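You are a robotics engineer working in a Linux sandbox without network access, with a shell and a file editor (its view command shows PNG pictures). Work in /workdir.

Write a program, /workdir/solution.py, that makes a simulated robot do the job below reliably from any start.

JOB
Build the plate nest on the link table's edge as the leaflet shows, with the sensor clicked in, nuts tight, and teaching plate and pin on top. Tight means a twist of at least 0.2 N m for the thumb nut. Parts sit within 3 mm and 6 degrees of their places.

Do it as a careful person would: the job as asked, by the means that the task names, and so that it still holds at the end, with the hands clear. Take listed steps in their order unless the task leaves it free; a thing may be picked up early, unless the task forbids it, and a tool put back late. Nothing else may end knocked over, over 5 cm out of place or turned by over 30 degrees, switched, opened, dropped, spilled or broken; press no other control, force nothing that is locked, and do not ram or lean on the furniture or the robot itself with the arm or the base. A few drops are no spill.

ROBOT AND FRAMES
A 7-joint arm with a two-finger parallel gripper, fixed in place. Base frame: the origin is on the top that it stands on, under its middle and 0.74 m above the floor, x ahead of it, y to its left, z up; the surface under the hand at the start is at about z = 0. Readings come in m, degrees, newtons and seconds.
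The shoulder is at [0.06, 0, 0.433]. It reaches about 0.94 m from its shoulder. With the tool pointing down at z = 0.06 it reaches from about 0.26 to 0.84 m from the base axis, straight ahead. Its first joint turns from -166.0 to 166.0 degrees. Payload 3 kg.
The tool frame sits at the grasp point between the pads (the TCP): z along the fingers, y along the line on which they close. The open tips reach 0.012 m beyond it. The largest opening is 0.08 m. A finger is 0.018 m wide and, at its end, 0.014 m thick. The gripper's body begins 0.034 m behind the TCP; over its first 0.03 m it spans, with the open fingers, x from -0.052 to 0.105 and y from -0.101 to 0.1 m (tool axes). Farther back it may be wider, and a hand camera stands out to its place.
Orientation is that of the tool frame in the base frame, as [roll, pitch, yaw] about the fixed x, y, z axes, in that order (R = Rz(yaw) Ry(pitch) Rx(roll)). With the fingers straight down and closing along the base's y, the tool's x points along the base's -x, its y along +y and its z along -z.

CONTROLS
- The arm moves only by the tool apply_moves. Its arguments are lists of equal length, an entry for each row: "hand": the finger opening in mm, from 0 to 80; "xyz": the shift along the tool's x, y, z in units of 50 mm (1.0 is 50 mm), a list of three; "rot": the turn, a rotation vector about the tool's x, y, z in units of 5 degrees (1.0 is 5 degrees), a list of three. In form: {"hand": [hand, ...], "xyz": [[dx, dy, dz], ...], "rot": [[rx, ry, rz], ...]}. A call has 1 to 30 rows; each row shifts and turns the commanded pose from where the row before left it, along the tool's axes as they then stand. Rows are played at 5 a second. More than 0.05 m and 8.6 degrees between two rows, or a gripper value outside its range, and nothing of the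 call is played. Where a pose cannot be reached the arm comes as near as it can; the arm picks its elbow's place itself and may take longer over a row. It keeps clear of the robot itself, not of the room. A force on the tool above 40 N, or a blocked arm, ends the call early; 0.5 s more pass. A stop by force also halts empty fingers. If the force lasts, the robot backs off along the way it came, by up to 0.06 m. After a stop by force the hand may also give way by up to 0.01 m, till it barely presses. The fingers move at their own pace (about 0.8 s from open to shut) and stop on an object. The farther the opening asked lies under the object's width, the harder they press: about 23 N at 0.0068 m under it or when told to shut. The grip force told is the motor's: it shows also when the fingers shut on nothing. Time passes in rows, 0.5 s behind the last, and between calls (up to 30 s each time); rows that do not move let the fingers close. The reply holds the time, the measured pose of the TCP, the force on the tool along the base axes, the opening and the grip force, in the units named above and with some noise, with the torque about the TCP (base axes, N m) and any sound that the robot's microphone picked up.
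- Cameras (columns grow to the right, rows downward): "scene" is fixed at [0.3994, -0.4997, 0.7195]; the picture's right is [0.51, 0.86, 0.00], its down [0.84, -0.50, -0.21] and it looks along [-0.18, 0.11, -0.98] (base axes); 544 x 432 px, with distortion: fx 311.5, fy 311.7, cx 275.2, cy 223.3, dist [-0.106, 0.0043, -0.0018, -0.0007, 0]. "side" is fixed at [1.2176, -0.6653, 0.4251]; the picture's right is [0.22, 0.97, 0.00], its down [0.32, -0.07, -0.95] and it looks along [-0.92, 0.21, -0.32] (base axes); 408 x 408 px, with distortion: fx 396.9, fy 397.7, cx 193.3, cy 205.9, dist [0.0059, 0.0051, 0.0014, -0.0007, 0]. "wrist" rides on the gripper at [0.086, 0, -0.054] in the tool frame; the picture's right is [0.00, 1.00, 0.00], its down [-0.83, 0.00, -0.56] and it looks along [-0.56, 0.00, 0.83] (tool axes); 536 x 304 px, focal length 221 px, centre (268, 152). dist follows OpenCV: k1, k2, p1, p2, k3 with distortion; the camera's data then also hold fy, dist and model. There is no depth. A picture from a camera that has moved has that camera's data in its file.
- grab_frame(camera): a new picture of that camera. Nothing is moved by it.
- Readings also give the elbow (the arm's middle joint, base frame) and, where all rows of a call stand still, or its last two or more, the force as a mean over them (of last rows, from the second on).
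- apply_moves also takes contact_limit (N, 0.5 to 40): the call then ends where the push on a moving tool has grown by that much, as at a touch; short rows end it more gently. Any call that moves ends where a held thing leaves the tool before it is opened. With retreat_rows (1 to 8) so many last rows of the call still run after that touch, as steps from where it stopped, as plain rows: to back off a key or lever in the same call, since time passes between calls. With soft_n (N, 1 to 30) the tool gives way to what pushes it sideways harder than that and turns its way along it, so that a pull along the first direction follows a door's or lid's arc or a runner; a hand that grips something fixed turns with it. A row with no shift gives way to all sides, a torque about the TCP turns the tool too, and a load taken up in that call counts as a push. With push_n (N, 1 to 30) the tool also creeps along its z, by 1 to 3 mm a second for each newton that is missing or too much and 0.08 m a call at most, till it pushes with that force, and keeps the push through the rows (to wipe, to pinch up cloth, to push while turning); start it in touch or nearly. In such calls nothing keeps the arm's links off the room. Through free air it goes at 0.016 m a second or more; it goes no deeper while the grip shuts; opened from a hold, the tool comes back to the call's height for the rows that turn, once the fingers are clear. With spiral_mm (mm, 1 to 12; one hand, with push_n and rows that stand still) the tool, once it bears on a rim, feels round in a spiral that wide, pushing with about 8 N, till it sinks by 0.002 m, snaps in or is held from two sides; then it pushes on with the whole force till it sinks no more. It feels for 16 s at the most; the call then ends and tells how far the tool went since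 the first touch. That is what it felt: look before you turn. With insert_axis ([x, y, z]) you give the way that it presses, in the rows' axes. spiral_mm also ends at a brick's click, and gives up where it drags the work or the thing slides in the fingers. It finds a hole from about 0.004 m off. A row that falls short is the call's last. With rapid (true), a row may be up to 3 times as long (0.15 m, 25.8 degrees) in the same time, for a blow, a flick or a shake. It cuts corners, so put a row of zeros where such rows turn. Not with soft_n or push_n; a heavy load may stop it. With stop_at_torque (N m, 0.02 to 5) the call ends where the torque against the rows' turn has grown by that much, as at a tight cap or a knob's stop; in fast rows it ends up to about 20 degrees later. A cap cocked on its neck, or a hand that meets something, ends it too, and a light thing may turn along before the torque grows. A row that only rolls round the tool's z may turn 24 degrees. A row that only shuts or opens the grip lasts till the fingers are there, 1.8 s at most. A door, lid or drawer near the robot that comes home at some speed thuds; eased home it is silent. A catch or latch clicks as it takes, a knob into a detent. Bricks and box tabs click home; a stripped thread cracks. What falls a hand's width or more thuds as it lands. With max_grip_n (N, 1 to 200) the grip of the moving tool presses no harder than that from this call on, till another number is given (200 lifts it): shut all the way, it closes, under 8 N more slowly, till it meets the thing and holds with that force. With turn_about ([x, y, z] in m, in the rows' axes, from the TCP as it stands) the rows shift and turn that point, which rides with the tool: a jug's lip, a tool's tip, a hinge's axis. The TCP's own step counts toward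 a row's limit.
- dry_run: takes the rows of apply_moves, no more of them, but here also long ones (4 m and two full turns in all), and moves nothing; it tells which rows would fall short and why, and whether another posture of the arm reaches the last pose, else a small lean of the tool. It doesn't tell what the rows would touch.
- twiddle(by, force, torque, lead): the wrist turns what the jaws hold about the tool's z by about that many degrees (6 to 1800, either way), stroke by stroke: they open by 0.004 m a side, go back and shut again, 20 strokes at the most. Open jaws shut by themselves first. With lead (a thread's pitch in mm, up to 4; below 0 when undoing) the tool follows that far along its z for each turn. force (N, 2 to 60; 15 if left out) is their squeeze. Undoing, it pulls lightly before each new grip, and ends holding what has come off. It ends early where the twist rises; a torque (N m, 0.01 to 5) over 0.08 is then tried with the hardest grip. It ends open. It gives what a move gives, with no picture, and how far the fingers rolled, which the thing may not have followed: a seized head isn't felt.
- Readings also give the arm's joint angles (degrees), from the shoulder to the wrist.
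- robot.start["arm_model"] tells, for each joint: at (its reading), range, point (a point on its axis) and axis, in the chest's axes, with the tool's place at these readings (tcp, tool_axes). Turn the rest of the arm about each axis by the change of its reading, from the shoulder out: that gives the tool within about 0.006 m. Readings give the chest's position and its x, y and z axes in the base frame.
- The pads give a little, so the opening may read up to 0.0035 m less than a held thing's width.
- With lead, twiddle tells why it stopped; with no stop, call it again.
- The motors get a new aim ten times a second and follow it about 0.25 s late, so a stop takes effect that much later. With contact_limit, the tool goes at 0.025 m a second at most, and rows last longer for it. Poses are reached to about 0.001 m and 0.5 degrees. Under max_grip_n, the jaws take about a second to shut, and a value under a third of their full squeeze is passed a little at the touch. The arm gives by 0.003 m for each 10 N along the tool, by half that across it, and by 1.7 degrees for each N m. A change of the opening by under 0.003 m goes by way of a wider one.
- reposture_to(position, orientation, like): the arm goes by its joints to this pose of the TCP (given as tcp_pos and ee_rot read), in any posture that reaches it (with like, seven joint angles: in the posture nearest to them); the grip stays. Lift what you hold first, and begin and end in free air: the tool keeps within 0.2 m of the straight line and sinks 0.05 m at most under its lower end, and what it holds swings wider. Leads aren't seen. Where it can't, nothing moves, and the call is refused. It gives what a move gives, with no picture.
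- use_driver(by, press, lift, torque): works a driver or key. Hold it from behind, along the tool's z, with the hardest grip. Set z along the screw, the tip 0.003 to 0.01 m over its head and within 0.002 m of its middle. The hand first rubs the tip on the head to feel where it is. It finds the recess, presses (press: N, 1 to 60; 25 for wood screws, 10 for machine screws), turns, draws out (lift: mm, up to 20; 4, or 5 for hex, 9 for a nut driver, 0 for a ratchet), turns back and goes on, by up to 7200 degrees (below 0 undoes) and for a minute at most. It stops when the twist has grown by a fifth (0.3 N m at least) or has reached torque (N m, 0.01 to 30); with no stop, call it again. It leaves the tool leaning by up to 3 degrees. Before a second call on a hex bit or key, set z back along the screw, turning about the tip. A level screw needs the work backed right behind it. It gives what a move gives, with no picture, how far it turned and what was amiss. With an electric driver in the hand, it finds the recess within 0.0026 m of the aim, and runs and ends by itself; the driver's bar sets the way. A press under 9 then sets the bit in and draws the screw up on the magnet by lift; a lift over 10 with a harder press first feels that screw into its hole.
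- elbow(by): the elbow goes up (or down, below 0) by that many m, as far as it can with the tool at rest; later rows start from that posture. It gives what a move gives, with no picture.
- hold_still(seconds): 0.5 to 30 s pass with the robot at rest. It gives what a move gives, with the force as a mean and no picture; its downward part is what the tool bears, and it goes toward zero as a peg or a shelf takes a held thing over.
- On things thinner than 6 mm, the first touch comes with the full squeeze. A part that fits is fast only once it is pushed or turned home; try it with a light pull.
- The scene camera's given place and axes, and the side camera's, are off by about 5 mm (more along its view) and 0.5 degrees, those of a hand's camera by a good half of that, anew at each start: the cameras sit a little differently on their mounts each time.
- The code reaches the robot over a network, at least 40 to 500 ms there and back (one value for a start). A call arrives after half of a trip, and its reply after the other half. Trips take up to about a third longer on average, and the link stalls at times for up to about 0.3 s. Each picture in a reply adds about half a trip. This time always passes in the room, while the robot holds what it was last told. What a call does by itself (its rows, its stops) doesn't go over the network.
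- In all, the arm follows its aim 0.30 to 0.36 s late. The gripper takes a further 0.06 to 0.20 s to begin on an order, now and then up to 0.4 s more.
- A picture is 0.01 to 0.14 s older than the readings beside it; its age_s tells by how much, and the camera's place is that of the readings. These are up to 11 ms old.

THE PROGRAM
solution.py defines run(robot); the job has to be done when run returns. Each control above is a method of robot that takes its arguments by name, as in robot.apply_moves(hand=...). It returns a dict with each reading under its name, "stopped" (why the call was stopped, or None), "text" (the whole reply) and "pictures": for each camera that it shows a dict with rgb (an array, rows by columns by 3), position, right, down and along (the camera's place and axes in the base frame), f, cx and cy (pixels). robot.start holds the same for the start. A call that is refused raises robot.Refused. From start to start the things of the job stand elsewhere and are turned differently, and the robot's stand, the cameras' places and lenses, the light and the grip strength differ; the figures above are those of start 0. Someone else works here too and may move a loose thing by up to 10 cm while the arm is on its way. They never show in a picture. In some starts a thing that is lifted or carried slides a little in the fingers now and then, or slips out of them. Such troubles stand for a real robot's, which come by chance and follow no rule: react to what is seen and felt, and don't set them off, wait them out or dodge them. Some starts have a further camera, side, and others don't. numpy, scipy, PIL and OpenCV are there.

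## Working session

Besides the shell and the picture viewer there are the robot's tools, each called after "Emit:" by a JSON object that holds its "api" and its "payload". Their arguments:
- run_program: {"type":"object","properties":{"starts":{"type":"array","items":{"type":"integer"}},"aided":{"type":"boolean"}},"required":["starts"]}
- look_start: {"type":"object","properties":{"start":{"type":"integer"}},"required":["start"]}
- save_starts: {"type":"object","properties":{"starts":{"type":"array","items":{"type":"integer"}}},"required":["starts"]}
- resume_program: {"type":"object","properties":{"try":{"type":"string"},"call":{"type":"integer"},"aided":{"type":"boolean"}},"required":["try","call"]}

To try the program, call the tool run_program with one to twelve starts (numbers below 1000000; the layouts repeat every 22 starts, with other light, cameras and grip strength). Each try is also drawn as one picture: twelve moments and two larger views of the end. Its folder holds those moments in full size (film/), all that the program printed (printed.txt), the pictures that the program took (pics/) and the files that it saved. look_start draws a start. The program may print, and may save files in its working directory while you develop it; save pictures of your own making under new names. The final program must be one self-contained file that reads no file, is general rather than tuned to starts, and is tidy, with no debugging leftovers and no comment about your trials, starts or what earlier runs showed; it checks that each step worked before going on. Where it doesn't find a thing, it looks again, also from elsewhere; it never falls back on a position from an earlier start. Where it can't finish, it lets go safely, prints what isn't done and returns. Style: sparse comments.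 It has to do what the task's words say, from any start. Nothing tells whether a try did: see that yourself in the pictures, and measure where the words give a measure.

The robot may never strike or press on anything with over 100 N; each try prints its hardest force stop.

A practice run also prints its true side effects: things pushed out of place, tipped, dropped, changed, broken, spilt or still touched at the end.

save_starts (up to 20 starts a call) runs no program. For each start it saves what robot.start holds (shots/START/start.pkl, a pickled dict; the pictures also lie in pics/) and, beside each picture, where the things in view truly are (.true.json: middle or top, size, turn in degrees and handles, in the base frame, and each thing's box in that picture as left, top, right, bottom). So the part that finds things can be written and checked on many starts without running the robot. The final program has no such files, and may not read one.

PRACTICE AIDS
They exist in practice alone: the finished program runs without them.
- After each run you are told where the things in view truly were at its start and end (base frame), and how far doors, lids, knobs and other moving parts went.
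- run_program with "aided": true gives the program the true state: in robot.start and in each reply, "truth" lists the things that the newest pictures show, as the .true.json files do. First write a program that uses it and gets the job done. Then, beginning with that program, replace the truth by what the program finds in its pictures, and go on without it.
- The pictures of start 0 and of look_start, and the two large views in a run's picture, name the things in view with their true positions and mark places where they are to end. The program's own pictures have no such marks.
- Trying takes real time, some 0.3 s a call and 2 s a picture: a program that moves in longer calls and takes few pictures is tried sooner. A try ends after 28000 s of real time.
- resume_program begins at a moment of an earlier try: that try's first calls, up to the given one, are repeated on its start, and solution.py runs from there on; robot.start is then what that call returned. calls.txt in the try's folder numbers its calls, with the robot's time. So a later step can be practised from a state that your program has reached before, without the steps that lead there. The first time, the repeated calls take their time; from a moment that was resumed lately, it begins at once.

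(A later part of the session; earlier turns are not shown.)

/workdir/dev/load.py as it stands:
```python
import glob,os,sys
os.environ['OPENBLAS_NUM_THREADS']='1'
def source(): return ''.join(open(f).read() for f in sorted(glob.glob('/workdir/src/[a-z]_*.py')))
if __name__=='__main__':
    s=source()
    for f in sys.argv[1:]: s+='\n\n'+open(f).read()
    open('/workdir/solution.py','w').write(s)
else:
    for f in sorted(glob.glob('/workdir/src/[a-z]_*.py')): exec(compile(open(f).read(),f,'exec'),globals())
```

```bash
cd /workdir && cat src/f_room.py src/h_plan.py
```

```text
# ---------------------------------------------------------------- free space

AMPLE = 20 * MM


class Room:
    """The space that the known things leave for the arm."""

    def __init__(self, things, model):
        self.things, self.model = things, model
        self.skins = [apply(t.pose, t.skin) for t in things]
        self.low = np.array([skin.min(0) - t.berth for skin, t in zip(self.skins, things)])
        self.high = np.array([skin.max(0) + t.berth for skin, t in zip(self.skins, things)])

    def _near(self, low, high):
        index = np.flatnonzero(np.all((self.low < high + AMPLE) & (self.high > low - AMPLE), axis=1))
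        return [(self.things[i], self.skins[i]) for i in index]

    def gap(self, shape, pose):
        """The distance from a shape to the nearest thing, up to AMPLE."""
        corners, to_local, gap = apply(pose, shape.corners), inverse(pose), AMPLE
        for thing, skin in self._near(corners.min(0), corners.max(0)):
            local = to_local[:3, :3] @ skin.T + to_local[:3, 3:]
            beyond = np.maximum(shape.low[:, None] - local, local - shape.high[:, None]).max(0)
            local = local[:, beyond < gap + thing.berth]
            if local.size:
                gap = min(gap, shape.depth(local.T).min() - thing.berth)
        return gap

    def hand_gap(self, tool, opening):
        """What is left between the hand and anything else; below 0 if it comes too near."""
        fingers = finger_shape(round(opening))
        if apply(tool, fingers.corners)[:, 2].min() < 0.5 * MM or apply(tool, HAND.corners)[:, 2].min() < 2.5 * MM:
            return -AMPLE
        gap = self.gap(fingers, tool) - 0.7 * MM
        return gap if gap < 0 else min(gap, self.gap(HAND, tool) - 3 * MM)

    def arm_clear(self, joints):
        centres, radii = self.model.links(joints)
        return np.all(centres[:, 2] > radii + 0.01) and all(
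            np.all(t.bulk.depth(apply(inverse(t.pose), centres)) > radii)
            for t, _ in self._near((centres - radii[:, None]).min(0), (centres + radii[:, None]).max(0)))

    def posture(self, tool, seed=None, flip=0):
        """Joint angles that reach the pose with the arm clear, or None."""
        joints = self.model.reach(tool, flip) if seed is None else self.model.solve(tool, seed, slack=3.5 * DEG)
        return joints if joints is not None and self.arm_clear(joints) else None

    def margin(self, tool, opening, load):
        gap = self.hand_gap(tool, opening)
        return gap if load is None or gap < 0 else min(gap, self.gap(load.shape, tool @ load.grip))

    def line_clear(self, start, end, opening, load):
        """Whether a straight move keeps its distance, as far as its ends allow."""
        count = int(distance(start, end) / 0.015) + 2
        margins = [self.margin(blend(start, end, i / count), opening, load) for i in range(count + 1)]
        return min(margins[1:-1]) > min(margins[0], margins[-1], 5 * MM) - 1 * MM

    def swing_clear(self, start, end, opening, load, floor):
        count = int(np.abs(end - start) @ [0.8, 0.8, 0.6, 0.5, 0.25, 0.25, 0.15] / 0.025) + 1
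        for i in sorted(range(count + 1), key=lambda i: abs(i - count / 2)):
            joints = start + (end - start) * i / count
            tool = self.model.forward(joints)[0]
            if tool[2, 3] < floor or self.margin(tool, opening, load) < 12 * MM or not self.arm_clear(joints):
                return False
        return True

    def lifts(self, tool, height, opening, load, seed=None):
        """A pose at least that high, and its joint angles, that a straight line from the tool leads to."""
        outward = (tool[:3, 3] - self.model.shoulder) * (1, 1, 0)
        radius, rise = np.linalg.norm(outward), max(height - tool[2, 3], 0)
        ease = np.clip(np.clip(radius, 0.36, 0.7) - radius, -rise, rise) * unit(outward)
        for move in [np.zeros(3), ease, -0.8 * rise * tool[:3, 2] * (1, 1, 0)] + compass(0.7 * rise, 8 * (rise > 0.05)):
            pose = shift(*move) @ raised(tool, rise)
            joints = self.posture(pose, seed) if self.margin(pose, opening, load) > 12 * MM else None
            if joints is not None and (not rise or self.line_clear(tool, pose, opening, load)):
                return pose, joints
        return None

    def route(self, start, joints, goal, opening, load, floor, like=None):
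        """The lowest way to the goal: where to rise to, and the postures to swing through from there."""
        for height in (0.0, 0.12, 0.15, 0.19, 0.24, 0.29, 0.34, 0.38):
            first = self.lifts(start, max(height, floor), opening, load, joints)
            last = first and self.lifts(goal, max(height, floor), opening, load, like)
            if last and self.swing_clear(first[1], last[1], opening, load, max(floor - 0.025, 0.07)):
                swing = last[1] - first[1]
                hops = int(np.abs(swing) @ [1, 0.5, 1, 0.3, 0.2, 0.2, 0.1] / (75 * DEG)) + 1
                postures = [first[1] + swing * i / hops for i in range(1, hops)]
                return first[0], [(self.model.forward(q)[0], q) for q in postures] + [last]
        return None


# ---------------------------------------------------------------- planning

def across(*headings):
    return [turn(z=heading * DEG)[:3, 1] for heading in headings]


PAD, PAD_MIDDLE, HOVER = 8.7 * MM, 3 * MM, 65 * MM
NUT_GRIP, NUT_OPEN = 18 * MM, 36
PITCHES_UPRIGHT = -30, -20, -10, -5, 0, 5, 10, 20, 30, 37, 44
PITCHES_LYING = -34, -28, -20, -10, 0, 10, 20, 30, 38, 45
ALL_ROUND, LENGTHWISE = across(*range(0, 360, 15)), (UP, -UP)
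Hold = collections.namedtuple('Hold', 'width middle floor axes asides offsets', defaults=[()])
HOLDS = {  # in mm: where the pads take a part, what they must stay above, how they close and how far off they may sit
    'sensor': Hold(15.8, (0, 0, 26), 8, ALL_ROUND, (0, 3, 6)),
    'spacer': Hold(43.6, (0, 0, 10), 0, across(0, 180), (0, 10, 20, 30), (12,)),
    'deck': Hold(49.8, (0, 0, 5), 0, across(0, 180), (0, 10, 20), (10,)),
    'nut': Hold(25.8, (0, 0, 11), 0, ALL_ROUND, (0, 3, 6), (11, 22)),
    'guide': Hold(21.8, (0, 0, 24), 12, across(0, 90, 180, 270), (0, 4, 8, 11)),
    'plate': Hold(28.0, (0, 0, 20), 7.2, ALL_ROUND, (0, 3, 6), (11, 21)),
    'pin': Hold(16.0, (0, 0, 29), 18, ALL_ROUND, (0, 3, 6)),
}
TOWS = {  # further holds, good only for getting a part into the open
    'sensor': [Hold(35.0, (0, 0, 17.5), 0, LENGTHWISE, (0, 3))],
    'spacer': [Hold(18.0, (0, j * 13, 9), 0, LENGTHWISE, (0, 15)) for j in SIDES],
    'nut': [Hold(16.7, (0, 0, 8.3), 0, LENGTHWISE, (0, 3, 6), (12, 24))],
    'guide': [Hold(42.6, (0, 0, 21.3), 0, LENGTHWISE, (0, 3))],
    'pin': [Hold(49.0, (0, 0, 24.7), 0, LENGTHWISE, (0, 3))],
}
PINCHES = {  # holds that do not bear a part's weight but can drag it
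    'deck': [Hold(36.5, (i * 56.7, j * 40, 5), 0, across(90, 270), (0,)) for i, j in CORNERS],
}
ASKEW = {  # in degrees: tilts from which a part comes upright by itself when it is let go
    'spacer': ((58, 0, 0),), 'nut': ((0, 14, 0), (0, -14, 0)),
}
ENTRY = {  # how deep a part goes into its place
    'sensor': BRACKET_Z - LINK_Z, 'spacer': STUD_Z - BRACKET_Z, 'deck': STUD_Z - DECK_Z + 10, 'nut': STUD_Z - THREAD_Z,
    'guide': 12, 'plate': 10, 'pin': 19,
}
PRESS_SPOTS = {  # where a fingertip can bear on a part to slide it, in each quarter of its top
    'spacer': ((18, 0), (33, 11)), 'deck': ((20, 0), (58, 0)), 'plate': ((45, 0), (0, 30), (48, 28)), 'nut': ((0, 0),),
}
Plan = collections.namedtuple('Plan', 'cost grasp goal')
NO_PLAN = Plan(np.inf, None, None)


def crowding(gap):
    return 4 * np.exp(-gap / (2.5 * MM))


def strain(joints):
    """The cost of a stretched arm or a wrist near the end of its turn."""
    roll = abs(joints[6] / DEG + 45)
    stretch, bend = max(45 - joints[3] / DEG, 0), max(-26 - joints[5] / DEG, 0)
    return 0.03 * stretch ** 1.5 + 0.3 * bend + 0.002 * roll + 0.1 * max(roll - 140, 0)


class Grasp:
    """A way to take a part where it lies. With an offset, one finger first sweeps the part to the middle."""

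    def __init__(self, part, pose, slant, hold, axis, pitch, rise, aside, offset):
        closing, self.tows = pose[:3, :3] @ axis, hold is not HOLDS[part.kind]
        self.width, self.span, self.offset = hold.width, hold.width + 2 * abs(offset), offset * MM
        yaw = np.arctan2(-closing[0], closing[1])
        floor = apply(pose, part.shape.corners)[:, 2].min() + hold.floor * MM * upright(pose)
        middle = apply(pose, np.array(hold.middle) * MM) + aside * MM * np.array([np.cos(yaw), np.sin(yaw), 0])
        tips = PAD * (abs(np.sin(pitch * DEG)) + np.cos(pitch * DEG))
        above = max(floor + tips + 2.6 * MM - middle[2], 0) + rise * MM
        centred = backed(tool_pose(middle + above * UP, yaw, pitch * DEG), PAD_MIDDLE)
        self.tool, self.grip = slant @ centred @ shift(y=self.offset), inverse(centred) @ pose
        self.family = (hold.middle, tuple(axis) if part.fold or not upright(pose) else (), pitch, aside, rise)
        self.cost = 0.04 * lean(self.tool) + 0.003 * max(abs(pitch) - 20, 0) ** 2
        self.cost += 1.5 * abs(aside) / max(*hold.asides, 1)
        self.cost += 0.3 * rise if above < tips or not rise else np.inf
        self.cost += self.tows * (2.5 + 0.04 * abs(pitch)) + 0.7 * np.sqrt(abs(offset))
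        self.opening = self.approach = self.exit = self.like = self.effort = None

    @classmethod
    def all(cls, part, pose, holds=None):
        rises = (0, 3.5, 7) if part.slant(pose) > 5 * DEG else (0,)
        slant, pose = pose @ inverse(part.levelled(pose)), part.levelled(pose)
        pitches, found = PITCHES_UPRIGHT if upright(pose) else PITCHES_LYING, []
        for hold in holds or [HOLDS[part.kind]] + TOWS.get(part.kind, []):
            axes = [axis for axis in hold.axes if abs(pose[2, :3] @ axis) < 0.13]
            asides = {(i * aside, 0) for aside in hold.asides for i in SIDES}
            offsets = {(0, i * offset) for offset in hold.offsets for i in SIDES}
            found += [cls(part, pose, slant, hold, axis, pitch, rise, *shifts)
                      for axis, pitch, rise, shifts in itertools.product(axes, pitches, rises, asides | offsets)]
        return sorted((grasp for grasp in found if grasp.cost < np.inf), key=lambda grasp: grasp.cost)


class Planner:
    """Chooses how to take one part from among other things, and where to put it."""

    def __init__(self, scene, model, part, things=None):
        self.scene, self.model, self.part = scene, model, part
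        self.room = Room(scene.known(part) if things is None else things, model)
        self.grasps = {}

    def reaching(self, grasp):
        """The cost of getting the fingers round the part."""
        room, tool = self.room, grasp.tool
        if room.hand_gap(tool, grasp.span + 5) < 0 or HAND.depth(apply(grasp.grip, self.part.skin)).min() < 3 * MM:
            return np.inf
        if grasp.offset and room.gap(self.part.shape, tool @ grasp.grip) < 2 * MM:
            return np.inf
        bumps = sum(distance(tool, bump) < 0.012 and abs(tool[:3, 1] @ bump[:3, 1]) > 0.85 for bump in self.scene.bumps)
        for flip in (0, 1, -1):
            joints = room.posture(tool, flip=flip)
            if joints is not None:
                grasp.like = joints if flip else None
                return self.way_in(grasp) + strain(joints) + 3.5 * bumps + 2.5 * abs(flip)
        return np.inf

    def taking(self, grasp):
        """The cost of getting the fingers round the part and the part out of its place."""
        cost = self.reaching(grasp)
        grasp.exit = self.way_out(grasp) if cost < np.inf else None
        return np.inf if grasp.exit is None else cost + 20 * np.linalg.norm(grasp.exit)

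    def within_reach(self, grasp, *tools):
        return all(self.room.posture(tool, grasp.like) is not None for tool in tools)

    def way_in(self, grasp):
        """Chooses the opening and two poses to come by, along the fingers or else from the side; gives the cost."""
        room, tool = self.room, grasp.tool
        over = apply(tool @ grasp.grip, self.part.shape.corners)[:, 2].max() - tool[2, 3] + 0.018
        openings = [min(grasp.span + spare, 80) for spare in (14, 9, 5)]
        ways = [(0, backed(tool, HOVER), backed(tool, 0.045))]
        ways += [(3, shift(*way) @ raised(tool, HOVER), raised(tool, over)) for way in compass(0.05, 8)]
        for extra, hover, knee in ways:
            if room.hand_gap(hover, openings[0]) <= 5 * MM or not self.within_reach(grasp, hover, knee):
                continue
            path = [blend(tool, knee, t) for t in (0, 0.3, 0.6, 1)] + [blend(knee, hover, 0.5)]
            gaps = [(min(room.hand_gap(pose, opening) for pose in path), opening) for opening in openings]
            options = [(crowding(gap) + crowding((opening - grasp.span) * MM / 2), opening)
                       for gap, opening in gaps if gap > 0]
            if options:
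                cost, grasp.opening = min(options)
                grasp.approach = [inverse(tool) @ hover, inverse(tool) @ knee]
                return cost + extra
        return np.inf

    def way_out(self, grasp):
        """The sideways move, if any is needed, after which the part can rise."""
        def gaps(tool):
            return np.array([self.room.gap(self.part.shape, tool @ grasp.grip), self.room.hand_gap(tool, grasp.width)])

        tool = raised(grasp.tool, 2 * MM)
        least = np.minimum(gaps(tool) - 0.5 * MM, (2.5 * MM, 1.5 * MM))
        ways = [way for length in (6, 12, 20, 32, 48) for way in compass(length * MM, 12)]
        for way in [np.zeros(3)] + ways:
            out = shift(*way) @ tool
            path = [raised(out, h * MM) for h in (30, 40, 20, 10, 50, 70)]
            path += [blend(tool, out, t) for t in (1, 0.6, 0.3)]
            if all(np.all(gaps(pose) > least) for pose in path) and self.within_reach(grasp, raised(out, 0.07)):
                return way
        return None

    def leaving(self, grasp, goal, entry):
        """The cost of bringing the held part down onto the goal, so deep into a seat, and letting it go."""
        room, tool = self.room, goal @ inverse(grasp.grip)
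        if lean(tool) > 64 or room.hand_gap(tool, grasp.width + 7) < -0.5 * MM:
            return np.inf
        above = raised(tool, entry + 0.035)
        gap = min(room.hand_gap(pose, grasp.width + 7) for pose in (
            raised(tool, 6 * MM), blend(tool, above, 0.5), above, backed(raised(tool, 3 * MM), 0.03)))
        joints = room.posture(tool) if gap > 0 else None
        if joints is None or room.posture(above) is None:
            return np.inf
        return crowding(gap) + (0.05 if entry else 0.02) * lean(tool) + strain(joints)

    def best_leaving(self, grasp, goal, entry):
        """The cheapest of the goal's alike turns."""
        count = self.part.fold or 24
        goals = [goal @ turn(z=2 * np.pi * i / count) for i in range(count)]
        return min(((self.leaving(grasp, goal, entry), goal) for goal in goals), key=lambda pair: pair[0])

    def best(self, pose, goal, entry, limit):
        """The cheapest way under the limit to bring the part from this pose to the goal."""
        if pose.tobytes() not in self.grasps:
            self.grasps[pose.tobytes()] = Grasp.all(self.part, pose)
        plan, leavings = NO_PLAN, {}
        for grasp in self.grasps[pose.tobytes()]:
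            if grasp.cost + leavings.get(grasp.family, [0])[0] + 0.4 >= limit or (entry and grasp.tows):
                continue
            if grasp.effort is None:
                grasp.effort = grasp.cost + self.taking(grasp)
            if grasp.effort < limit:
                if grasp.family not in leavings:
                    cost, turned = self.best_leaving(grasp, goal, entry)
                    leavings[grasp.family] = cost, turned @ inverse(grasp.grip)
                cost, tool = leavings[grasp.family]
                if grasp.effort + cost < limit:
                    limit = grasp.effort + cost
                    plan = Plan(limit, grasp, tool @ grasp.grip)
        return plan

    def takes(self, pose):
        return any(self.taking(grasp) < 9 for grasp in Grasp.all(self.part, pose))

    def to_seat(self, pose, seat, limit=13.0):
        return self.best(pose, seat, ENTRY[self.part.kind] * MM, limit)

    def openness(self, places):
        """For places on the table: the room round the part there, and what crowding and reach would cost."""
        radius = np.linalg.norm((places - self.model.shoulder)[:, :2], axis=1)
        free = self.scene.inland(places) + 0.03
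        for thing, height in itertools.product(self.room.things, (0.005, 0.04, 0.085)):
            gaps = thing.bulk.depth(apply(inverse(thing.pose), places + height * UP))
            free = np.minimum(free, gaps - 3 * thing.berth)
        size = self.part.shape.high[:2].min()
        free = np.where(self.scene.inland(places) > self.part.shape.radius + 0.02, free - size, -1)
        return free, 25 * np.maximum(0.08 - free, 0) + 12 * np.maximum(np.abs(radius - 0.52) - 0.13, 0)

    def stopovers(self, near, rest):
        """Poses in the open in which the part can be let go, each with the pose that it then rests in."""
        part, places = self.part, disc(0.78, 0.02) + self.model.shoulder * (1, 1, 0)
        free, cost = self.openness(places)
        cost = cost + 2 * np.linalg.norm(places - near, axis=1)
        spots = distinct(places[free > 0.015][np.argsort(cost[free > 0.015])][:250], 0.06)[:6]
        tilts = ASKEW.get(part.kind, ()) if upright(rest) else [14 * i * np.cross(UP, rest[:3, 2]) for i in SIDES]
        for release in [rest] + [grounded(part.shape, turn(*np.radians(tilt)) @ rest) for tilt in tilts]:
            count = 8 if release[2, 2] < 0.999 else 8 // (part.fold or 8)
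            for place in (shift(*spot) @ turn(z=i * np.pi / 4) for spot in spots for i in range(count)):
                if min(self.room.gap(part.shape, place @ pose) for pose in (release, rest)) > 12 * MM:
                    yield place @ release, place @ rest

    def to_stopover(self, pose, rest, later, seat, limit):
        """A way to a place where, as things will stand later, the part is handy."""
        for release, settled in later.stopovers(pose[:3, 3], rest):
            plan = self.best(pose, release, 0, limit)
            if plan.grasp and later.handy(settled, seat):
                return plan
        return NO_PLAN

    def handy(self, pose, seat):
        """Whether the part is easy to seat from there or, if it lies on its side, to stand up."""
        plan = self.to_seat(pose, seat, 5.5) if upright(pose) else self.to_stopover(pose, np.eye(4), self, seat, 12)
        return plan.grasp is not None

    def fingertip_poses(self, pose):
        """Tool poses in which the shut fingertips bear on the part."""
        if not self.part.standing(pose):
            return []
        top = self.part.shape.solids[0][1, 0, 2] / MM
        spots = {(i * x, j * y, top) for x, y in PRESS_SPOTS.get(self.part.kind, ()) for i, j in CORNERS}
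        spots = [apply(pose, np.array(spot) * MM) for spot in sorted(spots, key=np.linalg.norm)]
        return [tool_pose(spot, yaw * DEG, pitch * DEG) @ shift(9 * MM * np.sign(pitch), 0, -11.7 * MM)
                for pitch in (0, 12, -12, 24, -24, 36) for spot in spots for yaw in range(0, 360, 20)]

    def hand_clear(self, tool, opening):
        return self.room.hand_gap(tool, opening) > 1.5 * MM and self.room.posture(tool) is not None

    def shoves(self, pose, later, spins):
        """Free ways along the table towards the open, the best first; each is a list of ever longer moves."""
        room, shape = self.room, self.part.shape
        centre, least = apply(pose, shape.centre) * (1, 1, 0), min(room.gap(shape, pose) - 0.5 * MM, 4 * MM)
        ways = disc(0.2, 0.0125)
        ways = ways[np.argsort(later.openness(centre + ways)[1] + 4 * np.linalg.norm(ways, axis=1))]
        for way, spin in itertools.product(distinct(ways, 0.02), spins):
            count = int((np.linalg.norm(way) + abs(spin) * shape.radius) / (10 * MM))
            moves = [shift(*t * way) @ about(centre, turn(z=t * spin)) for t in np.linspace(0, 1, count + 1)[1:]]
            if count > 1 and all(room.gap(shape, move @ pose) > least for move in moves[::-1]):
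                yield moves

    def shove(self, pose, tools, opening, spins, later, good):
        """One of the tool poses, and the moves by which it gets the part along the table to a good place."""
        for moves in itertools.islice(self.shoves(pose, later, spins), 14 * len(spins) if tools else 0):
            clear = (all(self.hand_clear(move @ tool, opening) for move in moves[::-2]) for tool in tools)
            index = next(itertools.compress(itertools.count(), clear), None)
            if index is not None and good(moves[-1] @ pose):
                return index, moves
        return None, None

    def freer(self, before, after):
        places = np.array([apply(pose, self.part.shape.centre) * (1, 1, 0) for pose in (before, after)])
        costs = self.openness(places)[1]
        return costs[1] < costs[0] - 0.1

    def drag(self, pose, later, seat):
        """A pinch on the part, and the moves to drag it by."""
        if self.part.kind not in PINCHES or not upright(pose):
            return None
        grasps = Grasp.all(self.part, pose, PINCHES[self.part.kind])
        options = [(grasp.cost + self.reaching(grasp), grasp) for grasp in grasps]
        grasps = [grasp for cost, grasp in sorted(options, key=lambda option: option[0])[:16] if cost < 14]
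        tools, spins = [grasp.tool for grasp in grasps], np.radians([0, 30, -30, 60, -60])
        index, moves = self.shove(pose, tools, 45, spins, later, lambda end: later.handy(end, seat))
        return moves and (grasps[index], moves)

    def slide(self, pose, later, seat):
        """Where to press on the part with a fingertip, and the way to slide it."""
        def cost(tool):
            return crowding(self.room.hand_gap(tool, 0) / 2) + 0.04 * lean(tool) + strain(self.room.posture(tool))

        itself = Room([self.part.at(pose)], self.model)
        tools = (tool for tool in self.fingertip_poses(pose) if itself.hand_gap(raised(tool, 3 * MM), 0) > 1.5 * MM
                 and all(self.hand_clear(place, 0) for place in (tool, raised(tool, 0.03), backed(tool, HOVER))))
        tools = sorted(itertools.islice(tools, 30), key=cost)
        index, moves = self.shove(pose, tools, 0, [0], later, lambda end: later.handy(end, seat))
        return moves and (tools[index], moves[-1][:3, 3])

    def nip(self, pose, later):
        """A light pinch at any angle to the part, and the way to draw it by."""
        grasps = []
        for heading in np.arange(0, 360, 15) * DEG:
            axes = turn(z=-heading) @ pose
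            skin = apply(axes, self.part.skin)
            length, width, _ = np.ptp(skin, axis=0) / MM
            hold = Hold(width, apply(inverse(axes), (skin.min(0) + skin.max(0)) / 2) / MM, 0, (), (0.4 * length,))
            grasps += [Grasp(self.part, pose, np.eye(4), hold, axes[1, :3], pitch, 0, 0.2 * i * length, 0)
                       for pitch in (-34, -20, 0, 20, 30, 38, 45, 52) for i in range(-2, 3) if width < 72]
        options = ((grasp.cost + self.reaching(grasp), grasp) for grasp in sorted(grasps, key=lambda grasp: grasp.cost))
        options = itertools.islice((option for option in options if option[0] < 19), 24)
        grasps = [grasp for _, grasp in sorted(options, key=lambda option: option[0])]
        tools = [grasp.tool for grasp in grasps]
        index, moves = self.shove(pose, tools, 25, [0], later, lambda end: later.freer(pose, end))
        return moves and (grasps[index], moves[-1][:3, 3])

    def behind(self, pose, way):
        """Tool poses in which the shut fingertips stand ready to push the part that way."""
        ahead, skin = unit(way), apply(pose, self.part.skin)
        aside, centre = np.cross(UP, ahead), apply(pose, self.part.shape.centre)
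        for pitch, offset, quarter in itertools.product((0, 15, -15, 30, -30, 44), (0, 6, -6, 12, -12), range(4)):
            tool = tool_pose((0, 0, 0), np.arctan2(ahead[1], ahead[0]) + quarter * np.pi / 2, pitch * DEG)
            tips = apply(tool, grid((-9, 9), (-14, 14), [11.7]) * MM)
            low = tips[tips[:, 2] < tips[:, 2].min() + 1 * MM]
            across = (skin - centre) @ aside - offset * MM
            if np.abs(across).min() < 6 * MM:
                back = (tips @ ahead).max() - ((skin[np.abs(across) < 16 * MM] - centre) @ ahead).min() + 3 * MM
                place = centre + (offset * MM - low.mean(0) @ aside) * aside - back * ahead
                yield shift(*place[:2], skin[:, 2].min() + 3.5 * MM - low[0, 2]) @ tool

    def push(self, pose, later):
        """Where to begin pushing the part with the fingertips, and the way."""
        itself = Room([self.part.at(pose)], self.model)
        for moves in itertools.islice(self.shoves(pose, later, [0]), 80):
            way = moves[:6][-1][:3, 3]
            for tool in self.behind(pose, way) if later.freer(pose, shift(*way) @ pose) else ():
                path = (tool, shift(*way) @ tool, shift(*way / 2) @ tool, backed(tool, 0.03), backed(tool, HOVER))
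                clear = all(self.hand_clear(place, 0) for place in path)
                if clear and min(itself.hand_gap(place, 0) for place in (tool, backed(tool, 0.03))) > 1 * MM:
                    return tool, way
        return None

    def stroke(self, seat):
        """The yaw from which an upright hand can turn a nut farthest, and how far."""
        outward = np.arctan2(*(seat[:3, 3] - self.model.shoulder)[1::-1])
        yaws = outward + np.arange(360, 89, -15) * DEG
        tools = [tool_pose(seat[:3, 3] + NUT_GRIP * UP, yaw) for yaw in yaws]
        clear = [self.room.hand_gap(tool, NUT_OPEN) > 0 and self.room.posture(tool) is not None for tool in tools]
        runs = [[yaws[i] for i in run] for free, run in itertools.groupby(range(len(yaws)), clear.__getitem__) if free]
        run = max(runs, key=len, default=[0.0])
        return run[0], run[0] - run[-1]
```

```bash
cd /workdir && python3 dev/load.py dev/rec.py && cp -r src bak/src_030
```

```text
(no output)
```

Emit:
{"api": "run_program", "payload": {"starts": [132,135,136,137,138,139,140,141,142,143,144,154]}}

```text
start 132: the program ran to its end; ended at 373 s after 172 calls; force stops 0; side effects: none; picture: runs/030_start132/film.png
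truly, at the start (base frame, m): height spacer middle [0.059, -0.31, 0.009], turned -179.0 degrees; nest deck middle [0.035, -0.192, 0.005], turned -176.0 degrees; corner guide middle [0.68, -0.52, 0.022], turned -105.0 degrees; corner guide middle [0.622, -0.535, 0.022], turned -26.0 degrees; corner guide middle [0.426, -0.524, 0.022], turned -104.0 degrees; corner guide middle [0.471, -0.556, 0.022], turned -5.0 degrees; teaching plate middle [0.542, -0.298, 0.015], turned -16.0 degrees; teaching pin middle [0.398, -0.444, 0.025], turned -105.0 degrees; plate sensor middle [0.727, -0.307, 0.018], turned 177.0 degrees; thumb nut middle [0.203, -0.487, 0.009], turned 57.0 degrees; thumb nut middle [0.366, -0.393, 0.009], turned -44.0 degrees; leaflet middle [0.368, -0.11, 0.133], turned -2.0 degrees
truly, at the end (base frame, m): height spacer middle [0.3, -0.35, 0.061], turned 180.0 degrees; nest deck middle [0.053, -0.141, 0.005], turned -175.0 degrees; corner guide middle [0.68, -0.52, 0.022], turned -105.0 degrees; corner guide middle [0.622, -0.535, 0.022], turned -26.0 degrees; corner guide middle [0.426, -0.524, 0.022], turned -104.0 degrees; corner guide middle [0.471, -0.556, 0.022], turned -5.0 degrees; teaching plate middle [0.542, -0.298, 0.015], turned -16.0 degrees; teaching pin middle [0.398, -0.444, 0.025], turned -105.0 degrees; plate sensor middle [0.3, -0.35, 0.063], turned -153.0 degrees; thumb nut middle [0.203, -0.487, 0.009], turned 57.0 degrees; thumb nut middle [0.3, -0.54, 0.009], turned 130.0 degrees; leaflet middle [0.368, -0.11, 0.133], turned -2.0 degrees; parts holder middle [0.6, -0.43, 0.01], turned 0.0 degrees
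Trying again: the deck was missed.
Trying again: the first nut has left the fingers.
Stopping: the deck is nowhere to be seen.
Not done: deck, first nut, second nut, red guide, first black guide, second black guide, third black guide, plate, pin
cpu 76 real 629 calls 172

start 135: the program ran to its end; ended at 644 s after 318 calls; force stops 0; side effects: none; picture: runs/030_start135/film.png
truly, at the start (base frame, m): height spacer middle [0.401, 0.275, 0.009], turned -47.0 degrees; nest deck middle [0.289, 0.089, 0.005], turned -157.0 degrees; corner guide middle [0.374, 0.463, 0.022], turned -50.0 degrees; corner guide middle [0.444, 0.505, 0.022], turned -13.0 degrees; corner guide middle [0.263, 0.758, 0.022], turned -93.0 degrees; corner guide middle [0.502, 0.722, 0.022], turned 167.0 degrees; teaching plate middle [0.171, 0.63, 0.015], turned 30.0 degrees; teaching pin middle [0.483, 0.651, 0.025], turned 73.0 degrees; plate sensor middle [0.318, 0.594, 0.018], turned 77.0 degrees; thumb nut middle [0.428, 0.588, 0.009], turned 100.0 degrees; thumb nut middle [0.436, 0.378, 0.009], turned 10.0 degrees; leaflet middle [-0.038, 0.485, 0.133], turned 94.0 degrees
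truly, at the end (base frame, m): height spacer middle [0.3, 0.451, 0.061], turned -90.0 degrees; nest deck middle [0.3, 0.45, 0.075], turned -90.0 degrees; corner guide middle [0.259, 0.511, 0.089], turned 90.0 degrees; corner guide middle [0.259, 0.388, 0.089], turned 180.0 degrees; corner guide middle [0.34, 0.511, 0.089], turned 0.0 degrees; corner guide middle [0.34, 0.388, 0.09], turned -90.0 degrees; teaching plate middle [0.3, 0.449, 0.116], turned 90.0 degrees; teaching pin middle [0.3, 0.449, 0.136], turned 73.0 degrees; plate sensor middle [0.3, 0.45, 0.063], turned 92.0 degrees; thumb nut middle [0.3, 0.42, 0.088], turned 105.0 degrees; thumb nut middle [0.3, 0.48, 0.088], turned -50.0 degrees; leaflet middle [-0.038, 0.485, 0.133], turned 94.0 degrees; parts holder middle [0.38, 0.75, 0.01], turned 90.0 degrees
The plate nest is built.
cpu 22 real 1062 calls 318

start 136: the program ran to its end; ended at 685 s after 306 calls; force stops 0; side effects: none; picture: runs/030_start136/film.png
truly, at the start (base frame, m): height spacer middle [0.316, -0.474, 0.009], turned 48.0 degrees; nest deck middle [0.235, -0.754, 0.005], turned 31.0 degrees; corner guide middle [0.092, -0.537, 0.022], turned -71.0 degrees; corner guide middle [0.226, -0.133, 0.022], turned 99.0 degrees; corner guide middle [0.444, -0.533, 0.022], turned -100.0 degrees; corner guide middle [0.31, -0.377, 0.022], turned -173.0 degrees; teaching plate middle [0.16, -0.287, 0.015], turned -115.0 degrees; teaching pin middle [0.135, -0.531, 0.025], turned -1.0 degrees; plate sensor middle [0.436, -0.169, 0.018], turned -89.0 degrees; thumb nut middle [0.428, -0.335, 0.009], turned 89.0 degrees; thumb nut middle [0.408, -0.457, 0.009], turned -26.0 degrees; parts holder middle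 [0.33, -0.2, 0.01], turned 90.0 degrees
truly, at the end (base frame, m): height spacer middle [0.25, -0.5, 0.061], turned 90.0 degrees; nest deck middle [0.25, -0.5, 0.075], turned -90.0 degrees; corner guide middle [0.291, -0.438, 0.089], turned 0.0 degrees; corner guide middle [0.21, -0.561, 0.09], turned -180.0 degrees; corner guide middle [0.291, -0.562, 0.09], turned -90.0 degrees; corner guide middle [0.21, -0.438, 0.089], turned 90.0 degrees; teaching plate middle [0.25, -0.5, 0.116], turned -90.0 degrees; teaching pin middle [0.25, -0.5, 0.136], turned -31.0 degrees; plate sensor middle [0.25, -0.5, 0.063], turned -104.0 degrees; thumb nut middle [0.25, -0.53, 0.088], turned 99.0 degrees; thumb nut middle [0.25, -0.47, 0.088], turned -18.0 degrees; leaflet middle [-0.05, -0.487, 0.133], turned 87.0 degrees; parts holder middle [0.33, -0.2, 0.01], turned 90.0 degrees
The plate nest is built.
cpu 24 real 1104 calls 306

start 137: the program ran to its end; ended at 655 s after 305 calls; force stops 0; side effects: none; picture: runs/030_start137/film.png
truly, at the start (base frame, m): height spacer middle [0.679, -0.086, 0.009], turned 58.0 degrees; nest deck middle [0.808, -0.267, 0.005], turned -64.0 degrees; corner guide middle [0.57, 0.083, 0.022], turned 120.0 degrees; corner guide middle [0.537, 0.044, 0.022], turned 121.0 degrees; corner guide middle [0.383, 0.356, 0.022], turned 157.0 degrees; corner guide middle [0.583, 0.195, 0.022], turned 116.0 degrees; teaching plate middle [0.296, -0.002, 0.015], turned 133.0 degrees; teaching pin middle [0.44, 0.05, 0.025], turned 156.0 degrees; plate sensor middle [0.438, -0.044, 0.018], turned -172.0 degrees; thumb nut middle [0.623, -0.026, 0.009], turned -144.0 degrees; thumb nut middle [0.492, 0.259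, 0.009], turned 58.0 degrees; parts holder middle [0.445, 0.163, 0.01], turned 135.0 degrees
truly, at the end (base frame, m): height spacer middle [0.601, -0.106, 0.061], turned -46.0 degrees; nest deck middle [0.602, -0.106, 0.075], turned 135.0 degrees; corner guide middle [0.529, -0.091, 0.089], turned 135.0 degrees; corner guide middle [0.616, -0.178, 0.09], turned -135.0 degrees; corner guide middle [0.674, -0.121, 0.09], turned -45.0 degrees; corner guide middle [0.587, -0.034, 0.089], turned 45.0 degrees; teaching plate middle [0.601, -0.106, 0.116], turned 135.0 degrees; teaching pin middle [0.601, -0.106, 0.136], turned 141.0 degrees; plate sensor middle [0.601, -0.106, 0.063], turned -157.0 degrees; thumb nut middle [0.622, -0.127, 0.088], turned -104.0 degrees; thumb nut middle [0.58, -0.085, 0.088], turned 34.0 degrees; leaflet middle [0.34, -0.311, 0.133], turned 130.0 degrees; parts holder middle [0.445, 0.163, 0.01], turned 135.0 degrees
The plate nest is built.
cpu 35 real 1188 calls 305

start 138: the program ran to its end; ended at 854 s after 378 calls; force stops 0; side effects: none; picture: runs/030_start138/film.png
truly, at the start (base frame, m): height spacer middle [0.729, 0.489, 0.009], turned -101.0 degrees; nest deck middle [0.76, 0.339, 0.005], turned -173.0 degrees; corner guide middle [0.018, 0.375, 0.022], turned 170.0 degrees; corner guide middle [0.457, 0.208, 0.022], turned 123.0 degrees; corner guide middle [0.398, 0.524, 0.022], turned 115.0 degrees; corner guide middle [0.33, 0.355, 0.022], turned -40.0 degrees; teaching plate middle [0.507, 0.474, 0.015], turned -163.0 degrees; teaching pin middle [0.223, 0.561, 0.025], turned 29.0 degrees; plate sensor middle [0.288, 0.368, 0.018], turned 76.0 degrees; thumb nut middle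 [0.632, 0.481, 0.009], turned 73.0 degrees; thumb nut middle [0.264, 0.287, 0.009], turned -47.0 degrees; leaflet middle [0.541, 0.041, 0.133], turned -172.0 degrees
truly, at the end (base frame, m): height spacer middle [0.5, 0.35, 0.061], turned -1.0 degrees; nest deck middle [0.5, 0.35, 0.075], turned 180.0 degrees; corner guide middle [0.562, 0.39, 0.09], turned 0.0 degrees; corner guide middle [0.561, 0.309, 0.09], turned -90.0 degrees; corner guide middle [0.438, 0.309, 0.089], turned 180.0 degrees; corner guide middle [0.439, 0.39, 0.089], turned 90.0 degrees; teaching plate middle [0.501, 0.35, 0.116], turned 180.0 degrees; teaching pin middle [0.501, 0.35, 0.136], turned 29.0 degrees; plate sensor middle [0.5, 0.35, 0.063], turned -31.0 degrees; thumb nut middle [0.47, 0.35, 0.088], turned 27.0 degrees; thumb nut middle [0.53, 0.35, 0.088], turned -51.0 degrees; leaflet middle [0.541, 0.041, 0.133], turned -172.0 degrees; parts holder middle [0.193, 0.505, 0.01], turned 180.0 degrees
Trying again: the held thing left the tool.
Trying again: the held thing left the tool.
The plate nest is built.
cpu 87 real 1440 calls 378

start 139: the program ran to its end; ended at 729 s after 327 calls; force stops 0; side effects: none; picture: runs/030_start139/film.png
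truly, at the start (base frame, m): height spacer middle [0.792, -0.064, 0.009], turned 174.0 degrees; nest deck middle [0.63, -0.293, 0.005], turned 137.0 degrees; corner guide middle [0.636, 0.156, 0.022], turned -76.0 degrees; corner guide middle [0.458, 0.315, 0.022], turned 4.0 degrees; corner guide middle [0.469, 0.052, 0.022], turned -60.0 degrees; corner guide middle [0.248, 0.109, 0.022], turned 8.0 degrees; teaching plate middle [0.301, -0.035, 0.015], turned 141.0 degrees; teaching pin middle [0.592, -0.036, 0.025], turned 12.0 degrees; plate sensor middle [0.672, -0.006, 0.018], turned -139.0 degrees; thumb nut middle [0.543, 0.201, 0.009], turned -126.0 degrees; thumb nut middle [0.491, 0.252, 0.009], turned -129.0 degrees; parts holder middle [0.41, 0.198, 0.01], turned 135.0 degrees
truly, at the end (base frame, m): height spacer middle [0.566, -0.071, 0.061], turned 134.0 degrees; nest deck middle [0.566, -0.071, 0.075], turned 135.0 degrees; corner guide middle [0.638, -0.086, 0.09], turned -45.0 degrees; corner guide middle [0.58, -0.143, 0.09], turned -135.0 degrees; corner guide middle [0.494, -0.055, 0.089], turned 135.0 degrees; corner guide middle [0.552, 0.001, 0.089], turned 45.0 degrees; teaching plate middle [0.565, -0.071, 0.116], turned 134.0 degrees; teaching pin middle [0.565, -0.071, 0.136], turned -46.0 degrees; plate sensor middle [0.566, -0.071, 0.063], turned -169.0 degrees; thumb nut middle [0.587, -0.092, 0.088], turned -117.0 degrees; thumb nut middle [0.544, -0.05, 0.088], turned 177.0 degrees; leaflet middle [0.423, -0.354, 0.133], turned 134.0 degrees; parts holder middle [0.41, 0.198, 0.01], turned 135.0 degrees
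Trying again: the held thing left the tool.
The plate nest is built.
cpu 55 real 1196 calls 327

start 140: the program ran to its end; ended at 622 s after 299 calls; force stops 0; side effects: none; picture: runs/030_start140/film.png
truly, at the start (base frame, m): height spacer middle [0.77, -0.073, 0.009], turned 64.0 degrees; nest deck middle [0.693, -0.442, 0.005], turned 75.0 degrees; corner guide middle [0.58, 0.154, 0.022], turned -85.0 degrees; corner guide middle [0.496, 0.252, 0.022], turned -74.0 degrees; corner guide middle [0.605, 0.081, 0.022], turned -6.0 degrees; corner guide middle [0.655, 0.133, 0.022], turned 5.0 degrees; teaching plate middle [0.339, 0.021, 0.015], turned 176.0 degrees; teaching pin middle [0.408, 0.345, 0.025], turned 167.0 degrees; plate sensor middle [0.613, -0.01, 0.018], turned 48.0 degrees; thumb nut middle [0.67, -0.043, 0.009], turned -11.0 degrees; thumb nut middle [0.516, 0.085, 0.009], turned 78.0 degrees; parts holder middle [0.41, 0.198, 0.01], turned 135.0 degrees
truly, at the end (base frame, m): height spacer middle [0.566, -0.071, 0.061], turned -45.0 degrees; nest deck middle [0.566, -0.07, 0.075], turned 135.0 degrees; corner guide middle [0.551, 0.002, 0.089], turned 45.0 degrees; corner guide middle [0.581, -0.142, 0.089], turned -135.0 degrees; corner guide middle [0.494, -0.055, 0.089], turned 135.0 degrees; corner guide middle [0.638, -0.085, 0.09], turned -45.0 degrees; teaching plate middle [0.565, -0.07, 0.116], turned 135.0 degrees; teaching pin middle [0.565, -0.07, 0.136], turned 152.0 degrees; plate sensor middle [0.566, -0.071, 0.063], turned -57.0 degrees; thumb nut middle [0.544, -0.05, 0.088], turned 18.0 degrees; thumb nut middle [0.587, -0.092, 0.088], turned 21.0 degrees; leaflet middle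 [0.358, -0.309, 0.133], turned 145.0 degrees; parts holder middle [0.41, 0.198, 0.01], turned 135.0 degrees
The plate nest is built.
cpu 24 real 960 calls 299

start 141: the program ran to its end; ended at 757 s after 334 calls; force stops 0; side effects: none; picture: runs/030_start141/film.png
truly, at the start (base frame, m): height spacer middle [0.823, -0.323, 0.009], turned -107.0 degrees; nest deck middle [0.727, -0.137, 0.005], turned 141.0 degrees; corner guide middle [0.741, -0.012, 0.022], turned -76.0 degrees; corner guide middle [0.597, 0.108, 0.022], turned 129.0 degrees; corner guide middle [0.692, 0.053, 0.022], turned 90.0 degrees; corner guide middle [0.639, 0.071, 0.022], turned 54.0 degrees; teaching plate middle [0.354, -0.073, 0.015], turned -9.0 degrees; teaching pin middle [0.653, -0.011, 0.025], turned 98.0 degrees; plate sensor middle [0.31, 0.059, 0.018], turned 79.0 degrees; thumb nut middle [0.549, 0.21, 0.009], turned -58.0 degrees; thumb nut middle [0.445, 0.313, 0.009], turned -130.0 degrees; parts holder middle [0.445, 0.163, 0.01], turned 135.0 degrees
truly, at the end (base frame, m): height spacer middle [0.601, -0.106, 0.061], turned 135.0 degrees; nest deck middle [0.601, -0.106, 0.075], turned -45.0 degrees; corner guide middle [0.674, -0.121, 0.09], turned -45.0 degrees; corner guide middle [0.616, -0.178, 0.089], turned -135.0 degrees; corner guide middle [0.586, -0.034, 0.089], turned 45.0 degrees; corner guide middle [0.529, -0.092, 0.089], turned 136.0 degrees; teaching plate middle [0.6, -0.106, 0.116], turned -45.0 degrees; teaching pin middle [0.6, -0.106, 0.136], turned 100.0 degrees; plate sensor middle [0.601, -0.106, 0.063], turned 34.0 degrees; thumb nut middle [0.622, -0.127, 0.088], turned -70.0 degrees; thumb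 nut middle [0.58, -0.085, 0.088], turned -174.0 degrees; parts holder middle [0.445, 0.163, 0.01], turned 135.0 degrees; leaflet middle [0.471, -0.417, 0.133], turned 128.0 degrees
Trying again: the held thing left the tool.
Trying again: the first nut is not where it was.
The plate nest is built.
cpu 35 real 1114 calls 334

start 142: the program ran to its end; ended at 702 s after 328 calls; force stops 0; side effects: none; picture: runs/030_start142/film.png
truly, at the start (base frame, m): height spacer middle [0.451, 0.044, 0.009], turned 8.0 degrees; nest deck middle [0.268, 0.019, 0.005], turned -143.0 degrees; corner guide middle [0.582, 0.267, 0.022], turned -172.0 degrees; corner guide middle [0.565, 0.357, 0.022], turned 0.0 degrees; corner guide middle [0.677, 0.22, 0.022], turned -146.0 degrees; corner guide middle [0.602, 0.102, 0.022], turned 142.0 degrees; teaching plate middle [0.541, 0.486, 0.015], turned 130.0 degrees; teaching pin middle [0.568, 0.162, 0.025], turned -42.0 degrees; plate sensor middle [0.642, 0.501, 0.018], turned 27.0 degrees; thumb nut middle [0.522, 0.227, 0.009], turned -131.0 degrees; thumb nut middle [0.818, 0.318, 0.009], turned 23.0 degrees
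truly, at the end (base frame, m): height spacer middle [0.459, 0.247, 0.061], turned 45.0 degrees; nest deck middle [0.459, 0.247, 0.075], turned -135.0 degrees; corner guide middle [0.475, 0.319, 0.089], turned 45.0 degrees; corner guide middle [0.387, 0.232, 0.089], turned 134.0 degrees; corner guide middle [0.444, 0.175, 0.089], turned -135.0 degrees; corner guide middle [0.532, 0.261, 0.089], turned -45.0 degrees; teaching plate middle [0.459, 0.246, 0.116], turned 45.0 degrees; teaching pin middle [0.459, 0.246, 0.136], turned -87.0 degrees; plate sensor middle [0.46, 0.247, 0.063], turned 87.0 degrees; thumb nut middle [0.438, 0.226, 0.088], turned 95.0 degrees; thumb nut middle [0.481, 0.269, 0.088], turned 13.0 degrees; leaflet middle [0.326, 0.546, 0.133], turned 41.0 degrees; parts holder middle [0.728, 0.403, 0.01], turned 45.0 degrees
The plate nest is built.
cpu 27 real 1076 calls 328

start 143: the program ran to its end; ended at 762 s after 322 calls; force stops 0; side effects: none; picture: runs/030_start143/film.png
truly, at the start (base frame, m): height spacer middle [0.508, -0.684, 0.009], turned 88.0 degrees; nest deck middle [0.357, -0.667, 0.005], turned -133.0 degrees; corner guide middle [0.491, -0.371, 0.022], turned -21.0 degrees; corner guide middle [0.522, -0.179, 0.022], turned -14.0 degrees; corner guide middle [0.405, -0.361, 0.022], turned -84.0 degrees; corner guide middle [0.32, -0.228, 0.022], turned -117.0 degrees; teaching plate middle [0.387, 0.104, 0.015], turned -176.0 degrees; teaching pin middle [0.225, -0.031, 0.025], turned 169.0 degrees; plate sensor middle [0.258, -0.071, 0.018], turned 172.0 degrees; thumb nut middle [0.163, -0.202, 0.009], turned -100.0 degrees; thumb nut middle [0.548, -0.489, 0.009], turned -148.0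 degrees; parts holder middle [0.43, -0.1, 0.01], turned 90.0 degrees
truly, at the end (base frame, m): height spacer middle [0.35, -0.4, 0.061], turned 91.0 degrees; nest deck middle [0.35, -0.4, 0.075], turned 90.0 degrees; corner guide middle [0.39, -0.338, 0.09], turned 0.0 degrees; corner guide middle [0.309, -0.461, 0.09], turned 180.0 degrees; corner guide middle [0.309, -0.338, 0.09], turned 90.0 degrees; corner guide middle [0.39, -0.461, 0.09], turned -90.0 degrees; teaching plate middle [0.349, -0.4, 0.116], turned 90.0 degrees; teaching pin middle [0.349, -0.4, 0.136], turned -27.0 degrees; plate sensor middle [0.35, -0.4, 0.063], turned -128.0 degrees; thumb nut middle [0.35, -0.43, 0.088], turned -23.0 degrees; thumb nut middle [0.35, -0.37, 0.088], turned -95.0 degrees; leaflet middle [0.096, -0.475, 0.133], turned 79.0 degrees; parts holder middle [0.43, -0.1, 0.01], turned 90.0 degrees
The plate nest is built.
cpu 38 real 1098 calls 322

start 144: the program ran to its end; ended at 755 s after 344 calls; force stops 0; side effects: none; picture: runs/030_start144/film.png
truly, at the start (base frame, m): height spacer middle [0.705, -0.063, 0.009], turned -151.0 degrees; nest deck middle [0.743, -0.276, 0.005], turned -70.0 degrees; corner guide middle [0.457, 0.041, 0.022], turned -72.0 degrees; corner guide middle [0.216, 0.145, 0.022], turned 99.0 degrees; corner guide middle [0.658, -0.007, 0.022], turned -143.0 degrees; corner guide middle [0.615, -0.041, 0.022], turned 161.0 degrees; teaching plate middle [0.315, 0.086, 0.015], turned 135.0 degrees; teaching pin middle [0.569, 0.107, 0.025], turned -120.0 degrees; plate sensor middle [0.422, 0.063, 0.018], turned -143.0 degrees; thumb nut middle [0.255, 0.188, 0.009], turned -89.0 degrees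; thumb nut middle [0.631, 0.124, 0.009], turned 81.0 degrees; parts holder middle [0.41, 0.198, 0.01], turned 135.0 degrees
truly, at the end (base frame, m): height spacer middle [0.566, -0.071, 0.061], turned 135.0 degrees; nest deck middle [0.566, -0.071, 0.075], turned 135.0 degrees; corner guide middle [0.638, -0.086, 0.089], turned -45.0 degrees; corner guide middle [0.58, -0.143, 0.089], turned -135.0 degrees; corner guide middle [0.551, 0.001, 0.089], turned 45.0 degrees; corner guide middle [0.493, -0.056, 0.089], turned 135.0 degrees; teaching plate middle [0.566, -0.07, 0.116], turned 135.0 degrees; teaching pin middle [0.566, -0.07, 0.136], turned -135.0 degrees; plate sensor middle [0.566, -0.071, 0.063], turned 98.0 degrees; thumb nut middle [0.587, -0.092, 0.088], turned 94.0 degrees; thumb nut middle [0.544, -0.049, 0.088], turned 94.0 degrees; leaflet middle [0.359, -0.34, 0.133], turned 139.0 degrees; parts holder middle [0.41, 0.198, 0.01], turned 135.0 degrees
The plate nest is built.
cpu 42 real 1139 calls 344

start 154: the program ran to its end; ended at 801 s after 381 calls; force stops 0; side effects: none; picture: runs/030_start154/film.png
truly, at the start (base frame, m): height spacer middle [0.059, -0.31, 0.009], turned -179.0 degrees; nest deck middle [0.035, -0.192, 0.005], turned -176.0 degrees; corner guide middle [0.68, -0.52, 0.022], turned -105.0 degrees; corner guide middle [0.622, -0.535, 0.022], turned -26.0 degrees; corner guide middle [0.426, -0.524, 0.022], turned -104.0 degrees; corner guide middle [0.471, -0.556, 0.022], turned -5.0 degrees; teaching plate middle [0.542, -0.298, 0.015], turned -16.0 degrees; teaching pin middle [0.398, -0.444, 0.025], turned -105.0 degrees; plate sensor middle [0.727, -0.307, 0.018],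 turned 177.0 degrees; thumb nut middle [0.203, -0.487, 0.009], turned 57.0 degrees; thumb nut middle [0.366, -0.393, 0.009], turned -44.0 degrees; leaflet middle [0.368, -0.11, 0.133], turned -2.0 degrees
truly, at the end (base frame, m): height spacer middle [0.3, -0.35, 0.061], turned 180.0 degrees; nest deck middle [0.3, -0.35, 0.075], turned 0.0 degrees; corner guide middle [0.361, -0.391, 0.089], turned -90.0 degrees; corner guide middle [0.238, -0.309, 0.089], turned 90.0 degrees; corner guide middle [0.361, -0.309, 0.089], turned 0.0 degrees; corner guide middle [0.238, -0.39, 0.089], turned 180.0 degrees; teaching plate middle [0.299, -0.351, 0.116], turned 0.0 degrees; teaching pin middle [0.299, -0.351, 0.136], turned -29.0 degrees; plate sensor middle [0.3, -0.35, 0.063], turned -152.0 degrees; thumb nut middle [0.33, -0.35, 0.088], turned 94.0 degrees; thumb nut middle [0.27, -0.35, 0.088], turned 95.0 degrees; leaflet middle [0.368, -0.11, 0.133], turned -2.0 degrees; parts holder middle [0.6, -0.43, 0.01], turned 0.0 degrees
Trying again: the held thing left the tool.
The plate nest is built.
cpu 108 real 1307 calls 381
```

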